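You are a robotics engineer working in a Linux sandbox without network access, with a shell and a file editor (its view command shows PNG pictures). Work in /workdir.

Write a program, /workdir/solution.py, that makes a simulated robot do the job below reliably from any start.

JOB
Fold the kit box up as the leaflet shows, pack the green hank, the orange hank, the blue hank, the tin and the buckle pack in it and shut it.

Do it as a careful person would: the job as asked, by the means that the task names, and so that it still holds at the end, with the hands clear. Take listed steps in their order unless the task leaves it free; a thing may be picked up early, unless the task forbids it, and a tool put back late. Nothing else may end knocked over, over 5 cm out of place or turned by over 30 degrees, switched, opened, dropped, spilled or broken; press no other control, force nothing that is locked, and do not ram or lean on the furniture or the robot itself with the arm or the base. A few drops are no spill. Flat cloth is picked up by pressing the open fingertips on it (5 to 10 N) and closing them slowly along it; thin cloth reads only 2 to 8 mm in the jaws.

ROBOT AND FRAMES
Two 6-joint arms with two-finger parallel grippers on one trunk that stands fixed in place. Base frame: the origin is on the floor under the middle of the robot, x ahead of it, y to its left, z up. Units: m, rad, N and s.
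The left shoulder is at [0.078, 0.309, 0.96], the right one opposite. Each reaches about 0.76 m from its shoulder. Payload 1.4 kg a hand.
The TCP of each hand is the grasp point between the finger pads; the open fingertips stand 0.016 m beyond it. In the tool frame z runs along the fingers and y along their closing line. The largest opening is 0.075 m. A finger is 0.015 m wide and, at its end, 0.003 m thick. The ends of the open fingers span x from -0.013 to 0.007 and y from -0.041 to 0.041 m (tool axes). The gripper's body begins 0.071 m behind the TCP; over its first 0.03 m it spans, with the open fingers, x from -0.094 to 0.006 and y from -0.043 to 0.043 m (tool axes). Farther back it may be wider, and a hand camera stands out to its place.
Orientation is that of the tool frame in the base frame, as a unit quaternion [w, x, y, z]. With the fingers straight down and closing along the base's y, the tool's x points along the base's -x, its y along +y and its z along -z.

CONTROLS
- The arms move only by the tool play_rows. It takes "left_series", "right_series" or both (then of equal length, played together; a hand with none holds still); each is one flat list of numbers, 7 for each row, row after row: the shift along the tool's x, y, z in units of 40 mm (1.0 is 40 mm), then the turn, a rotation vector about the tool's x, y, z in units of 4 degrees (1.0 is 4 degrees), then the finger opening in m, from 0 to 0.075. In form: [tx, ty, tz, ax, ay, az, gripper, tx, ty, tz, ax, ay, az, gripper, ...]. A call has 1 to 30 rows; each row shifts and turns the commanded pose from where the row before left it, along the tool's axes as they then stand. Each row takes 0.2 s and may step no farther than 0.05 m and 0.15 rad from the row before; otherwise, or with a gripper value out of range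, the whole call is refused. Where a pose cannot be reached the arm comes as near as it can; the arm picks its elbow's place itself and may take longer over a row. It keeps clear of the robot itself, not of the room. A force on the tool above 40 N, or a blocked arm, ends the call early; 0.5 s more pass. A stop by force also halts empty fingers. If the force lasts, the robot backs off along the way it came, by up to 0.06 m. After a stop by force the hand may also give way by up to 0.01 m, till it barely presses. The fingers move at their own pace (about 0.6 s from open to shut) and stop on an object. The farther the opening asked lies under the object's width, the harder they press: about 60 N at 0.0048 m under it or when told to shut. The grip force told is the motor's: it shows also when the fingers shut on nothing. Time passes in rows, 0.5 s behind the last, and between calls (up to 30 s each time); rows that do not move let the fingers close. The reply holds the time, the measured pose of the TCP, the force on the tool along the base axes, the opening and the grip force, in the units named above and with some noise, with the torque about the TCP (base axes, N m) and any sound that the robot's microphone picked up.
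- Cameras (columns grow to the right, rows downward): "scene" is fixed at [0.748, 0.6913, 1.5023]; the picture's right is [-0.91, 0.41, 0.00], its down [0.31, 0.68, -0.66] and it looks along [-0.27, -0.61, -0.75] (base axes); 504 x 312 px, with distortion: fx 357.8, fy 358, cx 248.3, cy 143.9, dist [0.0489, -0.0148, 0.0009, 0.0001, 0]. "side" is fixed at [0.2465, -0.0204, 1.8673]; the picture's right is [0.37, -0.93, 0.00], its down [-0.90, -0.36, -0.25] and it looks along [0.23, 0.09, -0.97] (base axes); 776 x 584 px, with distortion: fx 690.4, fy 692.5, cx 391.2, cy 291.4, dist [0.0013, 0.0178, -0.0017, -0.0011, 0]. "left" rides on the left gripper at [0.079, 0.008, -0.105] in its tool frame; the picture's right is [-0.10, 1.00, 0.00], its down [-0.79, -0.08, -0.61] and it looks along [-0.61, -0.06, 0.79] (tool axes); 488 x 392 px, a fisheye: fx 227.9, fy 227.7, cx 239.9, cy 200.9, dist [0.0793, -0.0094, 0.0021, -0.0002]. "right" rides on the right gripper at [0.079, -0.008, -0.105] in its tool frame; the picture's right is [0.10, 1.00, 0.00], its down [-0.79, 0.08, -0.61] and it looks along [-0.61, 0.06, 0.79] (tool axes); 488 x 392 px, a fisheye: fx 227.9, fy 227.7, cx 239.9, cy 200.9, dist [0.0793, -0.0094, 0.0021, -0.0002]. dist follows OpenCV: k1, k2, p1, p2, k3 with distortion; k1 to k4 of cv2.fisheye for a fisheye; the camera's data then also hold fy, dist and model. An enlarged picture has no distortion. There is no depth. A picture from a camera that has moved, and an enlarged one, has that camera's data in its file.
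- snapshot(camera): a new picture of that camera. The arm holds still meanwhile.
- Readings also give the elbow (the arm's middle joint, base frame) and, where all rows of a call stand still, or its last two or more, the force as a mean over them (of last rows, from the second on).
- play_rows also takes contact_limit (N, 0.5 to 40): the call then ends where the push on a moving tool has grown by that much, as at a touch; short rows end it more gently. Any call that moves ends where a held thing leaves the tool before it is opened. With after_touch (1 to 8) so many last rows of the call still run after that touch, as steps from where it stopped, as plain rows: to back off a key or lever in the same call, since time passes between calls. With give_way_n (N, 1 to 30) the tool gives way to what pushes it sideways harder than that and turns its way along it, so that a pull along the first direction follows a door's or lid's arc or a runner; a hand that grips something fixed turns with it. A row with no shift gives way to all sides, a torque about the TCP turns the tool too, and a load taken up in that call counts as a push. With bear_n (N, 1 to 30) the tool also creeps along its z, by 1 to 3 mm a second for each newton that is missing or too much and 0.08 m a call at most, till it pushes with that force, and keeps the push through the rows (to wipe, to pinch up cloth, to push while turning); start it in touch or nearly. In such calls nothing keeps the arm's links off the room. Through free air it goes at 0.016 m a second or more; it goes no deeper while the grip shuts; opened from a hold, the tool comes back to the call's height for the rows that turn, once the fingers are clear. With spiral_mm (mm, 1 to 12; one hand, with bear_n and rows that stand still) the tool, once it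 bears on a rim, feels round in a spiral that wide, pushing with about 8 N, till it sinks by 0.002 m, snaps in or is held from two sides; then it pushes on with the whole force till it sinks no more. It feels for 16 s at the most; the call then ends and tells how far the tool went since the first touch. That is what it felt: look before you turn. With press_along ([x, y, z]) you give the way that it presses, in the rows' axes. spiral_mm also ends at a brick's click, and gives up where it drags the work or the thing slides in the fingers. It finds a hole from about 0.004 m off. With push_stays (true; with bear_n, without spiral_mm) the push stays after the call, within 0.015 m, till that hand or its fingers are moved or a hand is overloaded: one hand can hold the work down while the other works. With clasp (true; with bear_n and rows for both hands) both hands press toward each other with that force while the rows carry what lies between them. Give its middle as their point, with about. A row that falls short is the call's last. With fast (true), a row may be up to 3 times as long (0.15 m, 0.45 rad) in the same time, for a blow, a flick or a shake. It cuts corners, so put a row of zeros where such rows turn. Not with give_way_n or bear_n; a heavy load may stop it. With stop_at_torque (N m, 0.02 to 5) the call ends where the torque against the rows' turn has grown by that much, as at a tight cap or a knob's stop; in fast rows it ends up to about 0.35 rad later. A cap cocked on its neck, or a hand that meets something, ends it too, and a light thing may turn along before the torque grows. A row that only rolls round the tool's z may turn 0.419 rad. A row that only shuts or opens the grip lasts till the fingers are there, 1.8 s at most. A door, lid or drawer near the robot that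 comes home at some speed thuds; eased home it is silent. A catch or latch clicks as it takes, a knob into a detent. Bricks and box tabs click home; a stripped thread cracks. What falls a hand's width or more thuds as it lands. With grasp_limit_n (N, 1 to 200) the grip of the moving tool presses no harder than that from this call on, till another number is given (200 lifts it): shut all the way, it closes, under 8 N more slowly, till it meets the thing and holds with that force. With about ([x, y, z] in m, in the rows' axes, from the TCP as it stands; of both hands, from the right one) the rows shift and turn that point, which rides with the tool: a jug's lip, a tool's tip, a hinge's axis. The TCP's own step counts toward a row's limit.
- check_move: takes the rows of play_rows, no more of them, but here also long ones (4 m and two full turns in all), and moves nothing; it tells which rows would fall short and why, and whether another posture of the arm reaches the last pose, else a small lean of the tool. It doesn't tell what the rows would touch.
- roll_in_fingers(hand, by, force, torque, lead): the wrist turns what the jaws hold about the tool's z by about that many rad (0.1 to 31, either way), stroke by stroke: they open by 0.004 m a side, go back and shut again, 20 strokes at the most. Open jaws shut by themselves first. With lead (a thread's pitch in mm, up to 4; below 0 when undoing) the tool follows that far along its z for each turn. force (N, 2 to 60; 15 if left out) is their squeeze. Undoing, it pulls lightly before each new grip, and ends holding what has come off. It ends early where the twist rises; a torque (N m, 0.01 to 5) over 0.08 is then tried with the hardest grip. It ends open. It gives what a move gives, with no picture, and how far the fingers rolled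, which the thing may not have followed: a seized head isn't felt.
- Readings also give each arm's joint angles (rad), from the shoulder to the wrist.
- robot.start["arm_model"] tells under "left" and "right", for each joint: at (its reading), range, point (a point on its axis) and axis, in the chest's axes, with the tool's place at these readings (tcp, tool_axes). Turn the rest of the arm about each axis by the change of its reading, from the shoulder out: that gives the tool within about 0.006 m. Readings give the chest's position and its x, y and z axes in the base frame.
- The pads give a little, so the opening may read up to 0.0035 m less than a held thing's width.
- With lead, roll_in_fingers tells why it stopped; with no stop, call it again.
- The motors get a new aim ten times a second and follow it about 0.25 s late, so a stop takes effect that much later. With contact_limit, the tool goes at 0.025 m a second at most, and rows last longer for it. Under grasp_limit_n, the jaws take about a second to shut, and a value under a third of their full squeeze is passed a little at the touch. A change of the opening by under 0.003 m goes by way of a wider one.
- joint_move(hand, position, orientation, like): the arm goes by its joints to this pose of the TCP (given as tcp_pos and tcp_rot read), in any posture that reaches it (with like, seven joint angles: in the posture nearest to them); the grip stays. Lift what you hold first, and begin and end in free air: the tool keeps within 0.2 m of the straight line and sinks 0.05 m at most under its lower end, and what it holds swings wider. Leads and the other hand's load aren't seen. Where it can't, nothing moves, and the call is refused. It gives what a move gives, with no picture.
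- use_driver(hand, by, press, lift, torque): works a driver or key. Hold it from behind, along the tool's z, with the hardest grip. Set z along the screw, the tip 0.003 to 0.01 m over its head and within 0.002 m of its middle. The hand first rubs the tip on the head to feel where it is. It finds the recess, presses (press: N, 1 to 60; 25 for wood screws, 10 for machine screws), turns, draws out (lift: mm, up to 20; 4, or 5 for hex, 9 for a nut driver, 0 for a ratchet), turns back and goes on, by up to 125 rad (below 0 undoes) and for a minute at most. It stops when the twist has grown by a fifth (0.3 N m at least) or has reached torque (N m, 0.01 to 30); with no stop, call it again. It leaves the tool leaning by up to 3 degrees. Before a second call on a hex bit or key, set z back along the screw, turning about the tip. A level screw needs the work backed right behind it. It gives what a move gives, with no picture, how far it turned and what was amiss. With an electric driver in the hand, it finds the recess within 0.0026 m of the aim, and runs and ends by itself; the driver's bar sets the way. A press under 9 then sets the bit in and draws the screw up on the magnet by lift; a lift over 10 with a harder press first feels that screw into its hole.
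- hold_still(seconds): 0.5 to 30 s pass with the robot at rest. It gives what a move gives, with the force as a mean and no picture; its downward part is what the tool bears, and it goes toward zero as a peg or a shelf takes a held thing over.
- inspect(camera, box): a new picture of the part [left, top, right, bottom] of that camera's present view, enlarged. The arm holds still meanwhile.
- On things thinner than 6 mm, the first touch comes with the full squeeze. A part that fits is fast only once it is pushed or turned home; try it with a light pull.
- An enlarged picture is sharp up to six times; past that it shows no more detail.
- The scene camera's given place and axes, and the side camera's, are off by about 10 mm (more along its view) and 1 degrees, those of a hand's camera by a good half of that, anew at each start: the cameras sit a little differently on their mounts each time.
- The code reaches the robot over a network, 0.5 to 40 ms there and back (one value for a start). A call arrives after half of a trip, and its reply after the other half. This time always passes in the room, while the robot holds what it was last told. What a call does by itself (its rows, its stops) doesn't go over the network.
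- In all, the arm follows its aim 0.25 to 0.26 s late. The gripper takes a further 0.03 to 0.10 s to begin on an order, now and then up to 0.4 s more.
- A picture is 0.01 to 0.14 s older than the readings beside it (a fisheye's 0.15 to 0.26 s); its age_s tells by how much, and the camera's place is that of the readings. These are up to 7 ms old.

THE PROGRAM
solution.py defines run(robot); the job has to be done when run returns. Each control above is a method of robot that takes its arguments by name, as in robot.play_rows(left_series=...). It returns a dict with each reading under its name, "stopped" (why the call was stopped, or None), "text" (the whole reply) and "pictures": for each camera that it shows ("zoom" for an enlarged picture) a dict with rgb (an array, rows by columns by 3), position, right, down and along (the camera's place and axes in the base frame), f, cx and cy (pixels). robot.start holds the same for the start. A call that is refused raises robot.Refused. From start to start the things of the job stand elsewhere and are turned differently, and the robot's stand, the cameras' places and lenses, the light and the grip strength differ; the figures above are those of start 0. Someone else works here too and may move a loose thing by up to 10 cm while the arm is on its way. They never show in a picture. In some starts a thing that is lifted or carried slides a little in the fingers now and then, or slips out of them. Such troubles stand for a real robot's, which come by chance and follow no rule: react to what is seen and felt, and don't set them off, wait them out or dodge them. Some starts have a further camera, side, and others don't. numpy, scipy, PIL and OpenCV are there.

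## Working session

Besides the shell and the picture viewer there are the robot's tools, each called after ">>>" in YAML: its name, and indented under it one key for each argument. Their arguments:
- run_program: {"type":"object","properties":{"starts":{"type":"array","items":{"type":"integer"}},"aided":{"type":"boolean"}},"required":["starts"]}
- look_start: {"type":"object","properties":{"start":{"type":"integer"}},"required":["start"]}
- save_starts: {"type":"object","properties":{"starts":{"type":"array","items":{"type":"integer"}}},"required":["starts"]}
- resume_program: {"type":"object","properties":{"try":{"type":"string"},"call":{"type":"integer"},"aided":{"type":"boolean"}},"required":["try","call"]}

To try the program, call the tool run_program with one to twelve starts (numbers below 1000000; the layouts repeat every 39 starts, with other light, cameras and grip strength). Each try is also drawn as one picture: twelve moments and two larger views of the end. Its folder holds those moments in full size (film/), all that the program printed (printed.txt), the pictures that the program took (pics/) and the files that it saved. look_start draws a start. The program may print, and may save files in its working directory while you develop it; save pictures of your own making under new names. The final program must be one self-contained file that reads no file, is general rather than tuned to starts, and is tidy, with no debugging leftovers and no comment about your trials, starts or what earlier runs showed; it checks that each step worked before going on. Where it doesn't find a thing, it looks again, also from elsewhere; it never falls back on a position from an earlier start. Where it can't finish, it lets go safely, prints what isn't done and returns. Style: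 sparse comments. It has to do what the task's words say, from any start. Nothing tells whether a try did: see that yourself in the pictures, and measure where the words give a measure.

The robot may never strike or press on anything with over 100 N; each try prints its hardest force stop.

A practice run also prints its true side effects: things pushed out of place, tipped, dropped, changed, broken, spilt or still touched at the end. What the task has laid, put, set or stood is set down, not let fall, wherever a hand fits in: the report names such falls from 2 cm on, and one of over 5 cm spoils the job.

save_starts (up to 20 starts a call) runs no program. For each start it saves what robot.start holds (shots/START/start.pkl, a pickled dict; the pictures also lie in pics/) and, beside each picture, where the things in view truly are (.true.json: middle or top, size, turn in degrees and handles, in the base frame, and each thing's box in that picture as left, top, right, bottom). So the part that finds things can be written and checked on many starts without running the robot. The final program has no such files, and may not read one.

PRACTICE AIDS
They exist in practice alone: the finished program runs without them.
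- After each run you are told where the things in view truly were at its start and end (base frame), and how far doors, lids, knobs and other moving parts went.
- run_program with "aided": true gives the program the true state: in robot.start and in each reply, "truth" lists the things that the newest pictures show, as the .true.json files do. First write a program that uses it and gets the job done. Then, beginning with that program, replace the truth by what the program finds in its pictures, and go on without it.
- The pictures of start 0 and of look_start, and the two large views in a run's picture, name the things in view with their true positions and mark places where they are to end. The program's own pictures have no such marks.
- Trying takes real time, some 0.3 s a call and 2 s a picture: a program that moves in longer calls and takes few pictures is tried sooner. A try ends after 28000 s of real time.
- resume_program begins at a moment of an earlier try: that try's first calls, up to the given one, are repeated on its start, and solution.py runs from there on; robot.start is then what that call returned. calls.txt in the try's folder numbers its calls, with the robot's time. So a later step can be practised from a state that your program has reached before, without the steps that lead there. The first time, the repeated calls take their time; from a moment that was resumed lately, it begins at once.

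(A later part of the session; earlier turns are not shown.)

```bash
cd /workdir; ls; wc -l src/*
```

```text
dev
pics
runs
shots
solution.py
src
start0
   196 src/a_geometry.py
   111 src/b_box.py
   351 src/c_world.py
   175 src/c_x_scene.py
   276 src/d_rig.py
   692 src/f_fold.py
   469 src/g_job.py
  2270 total
```

```bash
cd /workdir; cat src/d_rig.py
```

```text
# An aim for a hand: the TCP's true pose, the opening, and the force and torque that the tool is to exert.
Key = namedtuple("Key", "p R width push", defaults=(None, np.zeros(6)))
STIFFNESS = np.array([80, 80, 80, 10, 10, 10.0])
FRICTION_LAG = np.array([0.005, 0.014, 0.009, 0.006, 0.008, 0.008])
DOWN = axes(-EZ, EY)
TABLE_TOP = (np.eye(3), EZ * (TABLE - 0.5), np.array([2, 2, 0.5]))
TRUNK = [(np.eye(3), np.array([0, 0, 0.86]), np.array([0.158, 0.45, 0.06]))]
TRUNK += [(np.eye(3), np.array([0.06, y, 1]), np.array([0.075, 0.06, 0.12])) for y in (-0.3, 0.3)]
FOREARM, FINGERS = 7, 6


def other(hand):
    return HANDS[hand == "left"]


def between(a, b, step=0.06):
    return np.linspace(a, b, int(abs(b - a).max() / step) + 2)


def sphere_gap(ours, theirs):
    """The least gap between two sets of spheres, at any of their poses."""
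    (a, r), (b, s) = ours, theirs
    return (cdist(a.reshape(-1, 3), b.reshape(-1, 3)) - np.tile(r, len(a))[:, None] - np.tile(s, len(b))).min()


class Rig:
    """Moves the arms along joint paths, leading the soft joints by their friction and by the force wanted."""

    def __init__(self, robot):
        self.robot = robot
        chest = np.array(robot.start["chest position"])
        self.arms = {h: Arm(robot.start["arm_model"][h], chest) for h in HANDS}
        self.world = World(self.arms)
        self.q, self.furniture, self.loose, self.astray, self.laden = {}, [], {}, set(), set()
        self.clicked = False
        self.note(robot.start)
        self.aim = dict(self.q)
        self.lead, self.bend, self.push = ({h: np.zeros(6) for h in HANDS} for _ in range(3))
        self.width = {h: min(OPEN, robot.start[h + "_width"]) for h in HANDS}

    def note(self, reply):
        self.reply = reply
        self.clicked |= any(line.startswith("heard") and "click" in line for line in reply.get("text", "").split("\n"))
        for h in HANDS:
            R = Rotation.from_quat(np.roll(reply[h + "_tcp_rot"], -1)).as_matrix()
            self.q[h] = self.arms[h].refine(reply[h + "_tcp_pos"], R, np.array(reply[h + "_joint angles"])[JOINTS])

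    def pose(self, hand):
        return self.world.tool(hand, self.q[hand])

    def tip(self, hand):
        p, R = self.pose(hand)
        return p + R[:, 2] * TIP

    def opening(self, hand):
        return self.reply[hand + "_width"]

    def view(self, hand):
        picture = self.robot.snapshot(camera=hand)["pictures"][hand]
        p, R = self.arms[hand].fk(self.q[hand])
        far = other(hand)
        centres, radii = self.arms[far].spheres(self.q[far] + self.world.errors(far)[:6], self.opening(far))
        return {**picture, "hand": hand, "q": self.q[hand], "mount": R.T @ (picture["position"] - p),
                "arm": (centres[0], radii + 0.006), "opening": self.opening(hand),
                "axes": R.T @ np.c_[picture["right"], picture["down"], picture["along"]]}

    def sent(self, hand):
        return self.aim[hand] + self.lead[hand] + self.bend[hand]

    def bending(self, hand, q, push):
        return self.arms[hand].jacobian(q)[2].T @ push / STIFFNESS if push.any() else np.zeros(6)

    def series(self, hand, Q, widths):
        poses = [self.arms[hand].fk(q) for q in Q]
        return np.array([[*(R.T @ (b - a) / 0.04), *(logm(R.T @ B) / rad(4)), np.clip(w, 0, OPEN)]
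                         for (a, R), (b, B), w in zip(poses, poses[1:], widths)]).round(5)

    def send(self, sent, widths, **options):
        """Plays the steps between these joint aims, split where they are too long for a row."""
        scale = 3 if options.get("fast") else 1
        while len(next(iter(widths.values()))):
            rows = {h: self.series(h, sent[h][:31], widths[h]) for h in sent}
            long = np.flatnonzero(np.any([(norm(r[:, :3], axis=1) > 1.24 * scale) |
                                          (norm(r[:, 3:6], axis=1) > 2.13 * scale) for r in rows.values()], 0))
            if len(long):
                sent = {h: np.insert(Q, long + 1, (Q[long] + Q[long + 1]) / 2, 0) for h, Q in sent.items()}
                widths = {h: np.insert(w, long, w[long]) for h, w in widths.items()}
                continue
            try:
                self.note(self.robot.play_rows(**{h + "_series": r.ravel().tolist() for h, r in rows.items()}, **options))
                why = self.reply["stopped"] or ("short" in self.reply["text"] and "an arm fell short of its aim")
            except self.robot.Refused as refusal:
                why = str(refusal)
            if why:
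                log("WHY", [l for l in self.reply["text"].split("\n") if not l.startswith(("left", "right", "chest", "t:")) or "short" in l])
                for h in rows:
                    self.aim[h] = self.q[h]
                    self.lead[h], self.bend[h], self.push[h] = np.zeros((3, 6))
                    self.astray.add(h)
                raise Stopped(why)
            sent, widths = {h: Q[30:] for h, Q in sent.items()}, {h: w[30:] for h, w in widths.items()}

    def realign(self, hand):
        """After a stop the arm's command is unknown; a joint move in free air sets it anew."""
        p, R = self.arms[hand].fk(self.sent(hand))
        try:
            self.note(self.robot.joint_move(hand=hand, position=p.tolist(), like=np.insert(self.q[hand], 2, 0).tolist(),
                                            orientation=np.roll(Rotation.from_matrix(R).as_quat(), 1).tolist()))
            self.astray.discard(hand)
        except self.robot.Refused as refusal:
            log("realign", refusal)

    def play(self, paths, **options):
        """Plays each hand's rows of joint angles, opening and push."""
        count = max(map(len, paths.values()))
        sent, widths = {}, {}
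        for h, path in paths.items():
            path = path + path[-1:] * (count - len(path))
            sent[h], widths[h] = [self.sent(h)], np.array([row[1] for row in path], float)
            for q, self.width[h], self.push[h] in path:
                self.lead[h] = np.clip(self.lead[h] + 3 * (q - self.aim[h]), -FRICTION_LAG, FRICTION_LAG)
                self.aim[h], self.bend[h] = q, self.bending(h, q, self.push[h])
                sent[h].append(self.sent(h))
        self.send({h: np.array(Q) for h, Q in sent.items()}, widths, **options)

    def line(self, hand, keys, speed=0.12, spin=0.5):
        """Rows along straight pieces through the keys."""
        q, width, push, rows = self.aim[hand], self.width[hand], self.push[hand], []
        p, R = self.world.tool(hand, q)
        for key in keys:
            twist, before, after = logm(key.R @ R.T), width, width if key.width is None else key.width
            seconds = max(norm(key.p - p) / speed, norm(twist) / spin, norm(key.push - push) / 25)
            n = max(1, round(seconds / 0.2 + 0.3))
            for s in np.arange(1, n + 1) / n:
                q = self.world.readings(hand, p + (key.p - p) * s, expm(twist * s) @ R, q)
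                wanted = before + (after - before) * s
                if s == 1 or min(abs(wanted - width), abs(wanted - after)) > 0.0032:
                    width = wanted
                rows.append((q, width, push + (key.push - push) * s))
            p, R, push = key.p, key.R, key.push
        return rows

    def steps(self, hand, keys):
        """One row for each key."""
        q, rows = self.aim[hand], []
        for key in keys:
            q = self.world.readings(hand, key.p, key.R, q)
            rows.append((q, key.width, key.push))
        return rows

    def move(self, hand, keys, speed=0.12, spin=0.5, rest=0, **options):
        rows = self.line(hand, keys, speed, spin)
        self.play({hand: rows + rows[-1:] * rest}, **options)

    def settle(self, hand, tolerance=0.0015):
        """Trims the lead until the arm, in free air, stands at its aim."""
        for _ in range(2):
            arm, miss, lead = self.arms[hand], self.aim[hand] - self.q[hand], self.lead[hand]
            if norm(arm.fk(self.aim[hand])[0] - arm.fk(self.q[hand])[0]) < tolerance:
                return
            before = self.sent(hand)
            trimmed = np.where(miss * lead > 0, lead + 0.8 * miss, np.sign(miss) * FRICTION_LAG * 0.8)
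            self.lead[hand] = np.where(abs(miss) < 0.0012, lead, trimmed).clip(-2 * FRICTION_LAG, 2 * FRICTION_LAG)
            self.send({hand: np.array([before, self.sent(hand)])}, {hand: np.array([self.width[hand]])})

    def obstacles(self):
        return [TABLE_TOP, *self.furniture, *self.loose.values()]

    def clearance(self, hand, Q, width, blocks):
        centres, radii = self.arms[hand].spheres(Q + self.world.errors(hand)[:6], width, hand in self.laden)
        return np.minimum(gaps(blocks, centres, radii), gaps(TRUNK, centres[:, FOREARM:], radii[FOREARM:]) + 0.015)

    def apart(self, left, right, widths=(OPEN, OPEN)):
        """The gap between the arms at each pair of joint angles."""
        (a, r), (b, s) = self.arms["left"].spheres(left, widths[0]), self.arms["right"].spheres(right, widths[1])
        return (norm(a[:, :, None] - b[:, None], axis=3) - r[:, None] - s).min((1, 2))

    def solve(self, hand, key):
        q = self.arms[hand].ik(key.p, key.R)[0][0] - self.world.errors(hand)[:6]
        return self.world.readings(hand, key.p, key.R, q)

    def parked(self, hand):
        side = 1 if hand == "left" else -1
        return Key(np.array([0.33, side * 0.32, TABLE + 0.23]), turn(EY, -15) @ DOWN)

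    def lifted(self, hand, q):
        """The postures in reach that hold the hand higher."""
        p, R = self.arms[hand].fk(q)
        shifts = [EZ * z - R[:, 2] * z / 2 for z in (0.03, 0.06, 0.1)] + [EZ * 0.02 - R[:, 2] * 0.1]
        Q, room = self.arms[hand].ik(p + shifts, [R] * 4)
        return list(Q[room > 0.02])

    def route(self, hand, goal, width, alone):
        """The shortest clear way to these joint angles, as a chain of postures."""
        start, blocks, far = self.aim[hand], self.obstacles() + slabs(self.world.places()), other(hand)

        def lifted(q):
            return [[]] + [[above] for above in self.lifted(hand, q)]

        def cost(chain):
            return sum(abs(b - a).max() + 0.1 for a, b in zip(chain, chain[1:]))

        def clearance(Q):
            gap, poses = self.clearance(hand, Q, width, blocks), {hand: Q, far: self.aim[far]}
            return np.minimum(gap, self.apart(poses["left"], poses["right"], (width, width))) if alone else gap

        park = self.solve(hand, self.parked(hand))
        middles = [[], [(start + goal) / 4 + park / 2], [np.r_[park[:5], (start[5] + goal[5]) / 2]], [park]]
        chains = [[start, *a, *m, *b, goal] for a in lifted(start) for m in middles for b in lifted(goal)]
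        ends = clearance(np.array([start, goal]))
        best = -1, None
        for chain in sorted(chains, key=cost):
            Q = np.vstack([between(a, b) for a, b in zip(chain, chain[1:])])
            away = abs(Q[:, None] - [start, goal]).max(2)
            slack = (clearance(Q) - np.minimum(0.035, (ends - 0.003 + 0.05 * away).min(1))).min()
            if slack >= 0:
                return chain
            best = max(best, (slack, chain), key=lambda pair: pair[0])
        if best[0] < -0.02:
            raise Trouble(f"no clear way for the {hand} hand")
        return best[1]

    def pace(self, hand, chain, speed):
        rows = []
        for a, b in zip(chain, chain[1:]):
            steps = self.series(hand, np.linspace(a, b, 9), np.zeros(8))
            n = max(norm(steps[:, :3], axis=1).max(), norm(steps[:, 3:6], axis=1).max() / 2) * 8 / speed
            rows += list(np.linspace(a, b, int(n) + 2)[1:])
        return rows

    def go(self, goals, speed=1.6):
        """Takes the hands through free air to these keys, together or one behind the other."""
        for h in sorted(self.astray & set(goals)):
            self.realign(h)
        widths = {h: self.width[h] if h not in goals or goals[h].width is None else goals[h].width for h in HANDS}
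        ways = {h: [self.aim[h]] for h in HANDS}
        for h, key in goals.items():
            chain = self.route(h, self.solve(h, key), max(widths[h], self.width[h]), len(goals) == 1)
            ways[h] = self.pace(h, chain, speed)
        for wait, first in itertools.product((0, 3, 6, 12, 30), HANDS):
            late = other(first)
            timed = {first: ways[first], late: [self.aim[late]] * min(wait, len(ways[first])) + ways[late]}
            count = max(map(len, timed.values()))
            timed = {h: np.array(Q + Q[-1:] * (count + 2 - len(Q))) for h, Q in timed.items()}
            gap = self.apart(*(timed[h] + self.bend[h] for h in HANDS), [widths[h] for h in HANDS])
            if len(goals) == 1 or gap.min() > min(0.02, gap[0] - 0.004, gap[-1] - 0.004):
                paths = {h: [(q, widths[h], np.zeros(6)) for q in timed[h]] for h in goals}
                return self.play(paths, **({"fast": True} if speed > 1 else {}))
        if all(norm(self.pose(h)[0] - self.parked(h).p) < 0.05 for h in goals):
            raise Trouble("the arms are in each other's way")
        for h in goals:
            self.go({h: self.parked(h)}, speed)
        self.go(goals, speed)

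    def rate(self, hand, keys, blocks, beside=None):
        """The true and the sent joint angles for these keys, and their margin to limits and obstacles (1 is ample)."""
        arm, e = self.arms[hand], self.world.errors(hand)
        true, room = arm.ik([k.p - e[10:13] for k in keys], [k.R for k in keys])
        if room.min() < -0.05:
            return None, room.min() - 1
        bend = np.array([self.bending(hand, q, k.push) for q, k in zip(true, keys)])
        sent = true - e[:6] + bend
        room = min(room.min() + 0.05, (sent - arm.limits[:, 0]).min(), (arm.limits[:, 1] - sent).min())
        width = max(k.width or 0 for k in keys)
        centres, radii = arm.spheres(true, width)
        gap = min(gaps(blocks, centres[:, :-FINGERS - 2], radii[:-FINGERS - 2]).min(),
                  gaps(self.furniture, centres, radii).min())
        Q = np.stack([true, sent])
        centres, radii = arm.spheres(Q, width)
        gap = min(gap, gaps(TRUNK, centres[:, FOREARM:], radii[FOREARM:]).min() - 0.007)
        for mine, theirs in zip(Q, () if beside is None else beside):
            order = 1 if hand == "left" else -1
            gap = min(gap, self.apart(*(mine, theirs)[::order], (min(width, 0.05), 0)[::order]).min() - 0.012)
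        return Q, min((room - 0.04) / 0.2, gap / 0.02, 1)
```

```bash
cd /workdir; sed -n 1,350p src/f_fold.py
```

```text
# A way to do something: its cost, the hand, a function that gives its keys, and the stroke it belongs to.
Plan = namedtuple("Plan", "cost hand keys stroke", defaults=(None,))
# For each wall that lies flat at first: its height, and the middle and half length of its straight edge (mm).
WALLS = {"side": (53, 0, 55), "wing": (45, 227, 22), "flap": (45.4, 0, 55), "top": (58.5, 0, 22)}
FRONT = ("front wall", "wall top", "inner wall")
LID = ("back wall", "lid", "flap", "left wing", "right wing")
SIDES, WINGS = ("left side", "right side"), ("left wing", "right wing")
EARS = [f"{side} {end} ear" for end in ("front", "back") for side in ("left", "right")]
HEEL = mm([-94, 0, -87])
PIN_FORCE, PIN_GRIP, HOLD_FORCE = 25, 15, 18
GRIP_FOLD = 132


def fingertip(point, R, width=0.0, force=np.zeros(3), offset=np.zeros(3)):
    """The key that puts the middle of the fingertips, or the place that far beside it, at a point."""
    lever = R[:, 2] * TIP + offset
    return Key(point - lever, R, width, np.r_[force, np.cross(lever, force)])


def raised(key, height):
    return Key(key.p + EZ * height, key.R, key.width)


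def landing(key, force=2.0):
    """The last keys of a soft descent onto something firm."""
    free = [raised(key, height) for height in (0.016, 0.01, 0.005, 0)]
    return free + [free[-1]._replace(push=np.r_[0, 0, -force * share, 0, 0, 0]) for share in (0.5, 1)]


def backed(key, distance):
    return Key(key.p - key.R[:, 2] * distance, key.R, key.width)


def upright(yaw, lean=0, toward=EX):
    """A hand that points down, turned by yaw, its wrist leaning toward a direction."""
    return turn(np.cross(EZ, toward), lean) @ turn(EZ, yaw) @ DOWN


def abreast(point, R, edges, out):
    """Shifts the shut fingers' tip along a level direction until the hand just touches one of these edges."""
    spheres = hand_spheres(0.0)
    d = (point + (spheres[:, :3] - EZ * TIP) @ R.T)[:, None] - np.array(edges)
    half = (spheres[:, 3:] - 0.002) ** 2 - d[..., 2] ** 2
    return point + out * np.where(half > 0, np.sqrt(abs(half)) - d @ out, -0.01).max()


STANCES = [(lean, upright(yaw, lean, turn(EZ, way) @ EX)) for yaw in range(0, 360, 30)
           for lean, way in [(0, 0), *itertools.product((15, 30), range(0, 360, 90))]]


def crease_frame(world, name, along):
    """A place on a flat panel's crease, the way out from it, and the height of the wall beyond."""
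    (R, t), panel = world.frame(), PANELS[name]
    height, middle, half = mm(WALLS[name.split()[-1]])
    origin = panel.pivot * [1, 1, 0] + abs(panel.axis) * (middle + along * half)
    return R @ origin + t, R @ np.cross(EZ, panel.axis), height


class Stroke:
    """One finger pins the card behind a crease; the other grips the wall's edge and lifts it as the hand tilts.

    Once the wall stands steeply between the fingers, the edge slides on the pad and the closing grip folds it over.
    """

    def __init__(self, world, name, along, flip, lean, tilt):
        self.world, self.name, self.along, self.flip, self.lean, self.tilt = world, name, along, flip, lean, tilt
        self.height, angles = crease_frame(world, name, along)[2], world.angles()
        start = angles[name] + (angles["inner wall"] if name == "wall top" else 0)
        self.first = np.interp(start, (6, 16), (-2.5, 2))
        self.reach = self.height * np.cos(rad(start)) + CARD / 2 * np.sin(rad(start))
        self.rise = self.height * np.sin(rad(start)) - CARD / 2
        self.pin = np.clip(OPEN - self.reach - 0.007, 0.009, 0.04)
        self.shut = max(0.004, self.pin * np.sin(rad(GRIP_FOLD)) / np.sin(rad(GRIP_FOLD - tilt)))

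    def stuck_angle(self, tilt):
        shift = self.pin * (np.sin(rad(tilt)) - np.sin(rad(self.first))) - self.reach * np.sin(rad(self.first))
        return tilt + deg(np.arcsin(min(1, (self.rise + CARD / 2 + shift) / self.height)))

    def slides(self, tilt):
        return self.stuck_angle(tilt) - tilt > 45

    def span(self, tilt):
        stuck = self.pin * np.cos(rad(tilt)) + self.height * np.cos(rad(self.stuck_angle(tilt) - tilt))
        return self.shut if self.slides(tilt) and tilt > 0.6 * self.tilt else stuck

    def key(self, tilt, span, width=None, up=0.0, back=0.0, force=PIN_FORCE, heel=False):
        crease, out, _ = crease_frame(self.world, self.name, self.along)
        closing = out * np.cos(rad(tilt)) + EZ * np.sin(rad(tilt))
        tool = turn(closing, self.lean) @ axes(out * np.sin(rad(tilt)) - EZ * np.cos(rad(tilt)), closing * self.flip)
        point = crease - out * self.pin + EZ * (CARD + up) - tool[:, 2] * back
        key = fingertip(point, tool, span if width is None else width, -EZ * force, -closing * span / 2)
        share = 0.35 if heel and self.rise < 0.005 else 0
        return key._replace(push=key.push + np.r_[0, 0, 0, np.cross(closing * span * share, -EZ * force)])

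    def keys(self):
        return [self.key(self.first, OPEN, up=self.rise + 0.025, force=0), self.key(self.first, OPEN),
                *(self.key(t, self.span(t)) for t in (self.tilt / 2, self.tilt)),
                self.key(self.tilt * 0.6, OPEN, back=0.05, force=0)]


class Folder(Rig):
    def __init__(self, robot):
        super().__init__(robot)
        self.table, self.chosen, self.shunned = WORKTOP, [], []

    def look(self, hand, view=None):
        """Brings the box's model up to date with a new picture."""
        view = view or self.view(hand)
        matched = self.world.fit(view)
        self.seen(view, matched)
        if matched < 0.5 and self.world.clash(view) > 0.1:
            raise Lost("the box is not as expected")
        return view

    def check(self, hand):
        """A last look before a plan is carried out."""
        before = self.world.x[BOX:].copy()
        view = self.look(hand)
        if (abs(self.world.x[BOX:] - before) > [0.025, 0.025, 0.12] + [rad(17)] * len(CREASES)).any():
            raise Moved("the box is not as it seemed")
        return view

    def measure(self, hand, name, low, high):
        """Looks for a crease's angle anywhere in this range, if need be again from higher up."""
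        for again in (False, True):
            if again:
                self.move(hand, [raised(Key(*self.world.tool(hand, self.aim[hand])), 0.035)], rest=2)
            view = self.view(hand)
            self.world.fit(view)
            angle, lead = self.world.gauge(view, name, np.arange(low, high, 3))
            log("gauge", name, angle, round(lead))
            if lead > 10:
                if abs(angle - self.angle(name)) > 5:
                    self.world.expect(name, angle, 3)
                break
        self.look(hand, view)

    def angle(self, name):
        return self.world.angles()[name]

    def seen(self, view, matched):
        pass

    def trace(self, *_):
        pass

    def wait(self, seconds):
        self.note(self.robot.hold_still(seconds=seconds))

    @contextmanager
    def touching(self, hand):
        """Work on the card, which may shift it; after a stop the hand eases its grip and draws back."""
        entry = self.aim[hand]
        try:
            yield
        except Stopped as why:
            log("stopped", why)
            self.trace("stop", None)
            self.shunned += self.chosen
            self.withdraw(hand, entry)
        self.world.loosen(0.004, 1.2)

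    def withdraw(self, hand, *on):
        q, width = self.q[hand], min(OPEN, self.opening(hand) + 0.02)
        chain = [q, *self.lifted(hand, q)[:2][-1:], *on]
        way = [q] * 4 + self.pace(hand, chain, 0.6) + chain[-1:] * 2
        self.play({hand: [(q, width, np.zeros(6)) for q in way]})
        if hand in self.astray:
            self.realign(hand)

    def at(self, x, y, z):
        """A point given in mm in the box's frame."""
        R, t = self.world.frame()
        return R @ mm([x, y, z]) + t

    def borne(self, point):
        return point[0] > self.table[0, 0] + 0.012

    def blocks(self, *without):
        return self.obstacles() + slabs({n: p for n, p in self.world.places().items() if n not in without})

    def ranked(self, plans, blocks, beside=None):
        """The plans that keep clear of joint limits and obstacles, best first, each with its joint angles."""
        waiting = []
        for plan in sorted(plans, key=lambda plan: plan.cost):
            while waiting and waiting[0][0].cost <= plan.cost:
                yield waiting.pop(0)
            Q, margin = self.rate(plan.hand, plan.keys(), blocks, beside)
            if margin > 0:
                travel = abs(Q[0, 0] - self.aim[plan.hand]).max()
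                failures = sum(hand == plan.hand and abs(q - Q[0, 0]).max() < 0.2 for hand, q in self.shunned)
                waiting.append((plan._replace(cost=plan.cost + 2 * (1 - margin) + 0.2 * travel + failures), Q))
                waiting.sort(key=lambda entry: entry[0].cost)
        yield from waiting

    def adopt(self, plan):
        """Notes how a plan starts, so that another is preferred if it fails."""
        self.chosen.append((plan.hand, self.solve(plan.hand, plan.keys()[0])))
        return plan

    def choose(self, plans, blocks, what, beside=None):
        for plan, _ in self.ranked(plans, blocks, beside):
            return self.adopt(plan)
        raise OutOfReach(f"no way to reach {what}")

    def lift_edge(self, name):
        plans = []
        for along, flip, lean, tilt in itertools.product((0, -1, 1), (1, -1), (0, -20, 20), (48, 41, 34, 27, 20)):
            stroke = Stroke(self.world, name, along, flip, lean, tilt)
            wanted = 34 if stroke.rise < 0.005 or stroke.pin > 0.032 else 48
            cost = abs(tilt - wanted) / 12 + 0.2 * abs(along) + abs(lean) / 50
            crease, out, _ = crease_frame(self.world, name, along)
            if self.borne(crease - out * stroke.pin):
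                plans += [Plan(cost, hand, stroke.keys, stroke) for hand in HANDS]
        _, hand, _, stroke = self.choose(plans, self.blocks(name), f"the {name}")
        self.go({hand: stroke.keys()[0], other(hand): self.parked(other(hand))})
        self.check(hand)
        first, slides = stroke.first, stroke.slides(stroke.tilt)
        angle = 0.54 * (120 if slides else stroke.stuck_angle(stroke.tilt)) - 4
        back = stroke.tilt if slides else next(t for t in np.arange(first, 50) if stroke.stuck_angle(t) > angle)
        tilts = [*np.linspace(first, stroke.tilt, 5), *[stroke.tilt] * 9, *np.linspace(stroke.tilt, back, 5)[1:]]
        with self.touching(hand):
            self.move(hand, [*landing(stroke.key(first, OPEN, force=0)), stroke.key(first, OPEN, force=24, heel=True),
                             stroke.key(first, stroke.span(first), 0.02, force=24, heel=True)], rest=4, grasp_limit_n=14)
            self.trace("gripped", hand, stroke)
            keys = [stroke.key(t, stroke.span(t), stroke.shut, force=PIN_FORCE - 4 * (i > 13)) for i, t in enumerate(tilts)]
            keys += [stroke.key(back, OPEN, force=force) for force in (20, 18, 10, 0)]
            self.play({hand: self.steps(hand, keys)}, grasp_limit_n=PIN_GRIP, fast=True)
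            self.move(hand, [stroke.key(back, OPEN, back=0.035, force=0), stroke.key(15, OPEN, up=0.07, force=0)],
                      0.2, 0.7, rest=2)
        if name == "wall top":
            self.world.expect(name, 0.2 * angle, 3)
            self.world.expect("inner wall", 0.8 * angle, 10)
        else:
            self.world.expect(name, angle, 12)
        self.look(hand)
        self.trace("after", hand)

    def holds(self, spots):
        """Plans to press the card down at one of these spots (mm)."""
        def keys(spot, R):
            return [fingertip(self.at(*spot, 3), R, force=-EZ * HOLD_FORCE)]

        return [Plan(0.15 * i + lean / 60, hand, partial(keys, spot, R))
                for i, spot in enumerate(spots) if self.borne(self.at(*spot, 0))
                for lean, R in STANCES for hand in HANDS]

    def partners(self, plans):
        """The feasible plans with their spheres; the fingers above their tips have to be clear too."""
        blocks, found = self.blocks(), []
        for plan, Q in self.ranked(plans, blocks):
            centres, radii = self.arms[plan.hand].spheres(Q, 0.0)
            if gaps(blocks, centres[:1, -8:-4], radii[-8:-4])[0] > 0.006:
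                found.append((plan, (centres, radii)))
        return found

    def partner(self, hand, Q, partners):
        """The cheapest partner that keeps clear of this hand's postures, with its cost."""
        spheres, best = self.arms[hand].spheres(Q, 0.05), (np.inf, None)
        for plan, theirs in partners:
            if plan.hand != hand and plan.cost < best[0]:
                gap = sphere_gap(spheres, theirs)
                cost = plan.cost + max(0, 2 - gap / 0.015)
                if gap > 0.008 and cost < best[0]:
                    best = cost, plan
        return best

    def pair(self, plans, blocks, spots, what):
        """The best plan for which the other hand can hold the card down, and that hold."""
        holds, best = self.partners(self.holds(spots)), (np.inf, None, None)
        for plan, Q in itertools.islice(self.ranked(plans, blocks), 40):
            if plan.cost > best[0]:
                break
            cost, hold = self.partner(plan.hand, Q, holds)
            if plan.cost + cost < best[0]:
                best = plan.cost + cost, plan, hold
        if best[1] is None:
            raise OutOfReach(f"no way to reach {what} with both hands")
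        return self.adopt(best[1]), self.adopt(best[2])

    def assisted(self, plans, blocks, spots, what):
        """Takes a hand to the start of the best plan, with the other one pressing the card down."""
        for holder in (h for h in HANDS if self.push[h].any()):
            tip = self.tip(holder)
            if min(norm(self.at(*spot, 3) - tip) for spot in spots) < 0.025:
                beside = np.array([[self.aim[holder]], [self.sent(holder)]])
                for plan, _ in self.ranked([p for p in plans if p.hand != holder and p.cost < 1], blocks, beside):
                    self.go({plan.hand: self.adopt(plan).keys()[0]})
                    self.check(plan.hand)
                    return plan
            self.let_go(holder)
        plan, hold = self.pair(plans, blocks, spots, what)
        self.go({hold.hand: raised(hold.keys()[0], 0.07), plan.hand: plan.keys()[0]})
        self.check(hold.hand)
        pressed = hold.keys()[0]
        self.move(hold.hand, [*landing(pressed), pressed], 0.15)
        self.world.loosen(0.002, 0.5)
        self.check(plan.hand)
        return plan

    def overfold_keys(self, name, goal, along, R, extra=0):
        """The shut fingers push a half raised wall over, and follow it as it springs back."""
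        crease, out, height = crease_frame(self.world, name, along)
        start = self.angle(name)

        def key(angle, gap=0.0, radial=0.0, tangential=0.0):
            a = rad(angle)
            up, on = out * np.cos(a) + EZ * np.sin(a), EZ * np.cos(a) - out * np.sin(a)
            lap = min(0.017, height * np.sin(rad(min(start, 90))) - 0.003)
            beside = height * up + R[:, 2] * lap + out * (0.008 + gap)
            over = (height - lap + 0.002) * up - on * (0.004 + gap)
            share = np.clip((angle - 80) / 40, 0, 1)
            point = crease + EZ * CARD / 2 + beside * (1 - share) + over * share
            return fingertip(point, R, 0.0, on * tangential - up * radial)

        first = key(start, 0.012)
        radial = (9, 5, 0, -1) if name in SIDES else (9, 5, 0, 0)
        keys = [key(a, 0, np.interp(a, (15, 45, 90, 130), radial), np.interp(a, (15, 45, 120, 160), (2, 4, 5.5, 10)))
                for a in np.interp(range(8), (0, 3, 7), (start, max(start, 80), goal))]
        keys[-1] = key(goal, 0, -extra / 8, norm(keys[-1].push[:3]) + extra) if extra else keys[-1]
        back = np.linspace(goal, max(0.56 * goal - 3, start) - 18, 4)
        last = key(back[3], 0.006)
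        return [raised(first, 0.04), first, *keys, key(back[1]), key(back[2]), last, raised(last, 0.05)]

    def wall_angle(self, hand, name):
        """A wall's angle, as told by the fingertips that press on it."""
        crease, out, _ = crease_frame(self.world, name, 0)
        tip = self.tip(hand) - crease - EZ * CARD / 2
        return deg(np.arctan2(tip[2], tip @ out))

    def overfold(self, name, goal, hold, firmly=False):
        """Gives the angle that was felt; firmly, the push grows until the goal is felt."""
        s, start = np.sign(PANELS[name].pivot[0]), self.angle(name)
        spots = [(-20 * s, 45), (-20 * s, -45), (-55 * s, 0), (0, 115)] if name in SIDES else \
            [(-20 * s, 160), (-55 * s, 200), (-20 * s, 250), (40, 160), (-40, 160)]
        plans = [Plan(lean / 25 + 0.2 * abs(along), hand, partial(self.overfold_keys, name, goal, along, R))
                 for hand in HANDS for lean, R in STANCES for along in (0, -1, 1)]
        plan = self.assisted(plans, self.blocks(*riders(name)), spots, f"the {name}")
        hand, keys, felt = plan.hand, plan.keys(), goal
        log("overfold", name, goal, hand, round(plan.cost, 2), plan.keys.args[2])
        with self.touching(hand):
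            self.move(hand, keys[1:-4], 0.08, rest=1 if firmly else hold)
            if firmly:
                for extra in np.arange(1.5, 14, 1.5):
                    if self.wall_angle(hand, name) > goal - 2.5:
                        break
                    self.move(hand, [plan.keys(extra)[-5]], rest=1)
                self.wait(hold / 5)
```

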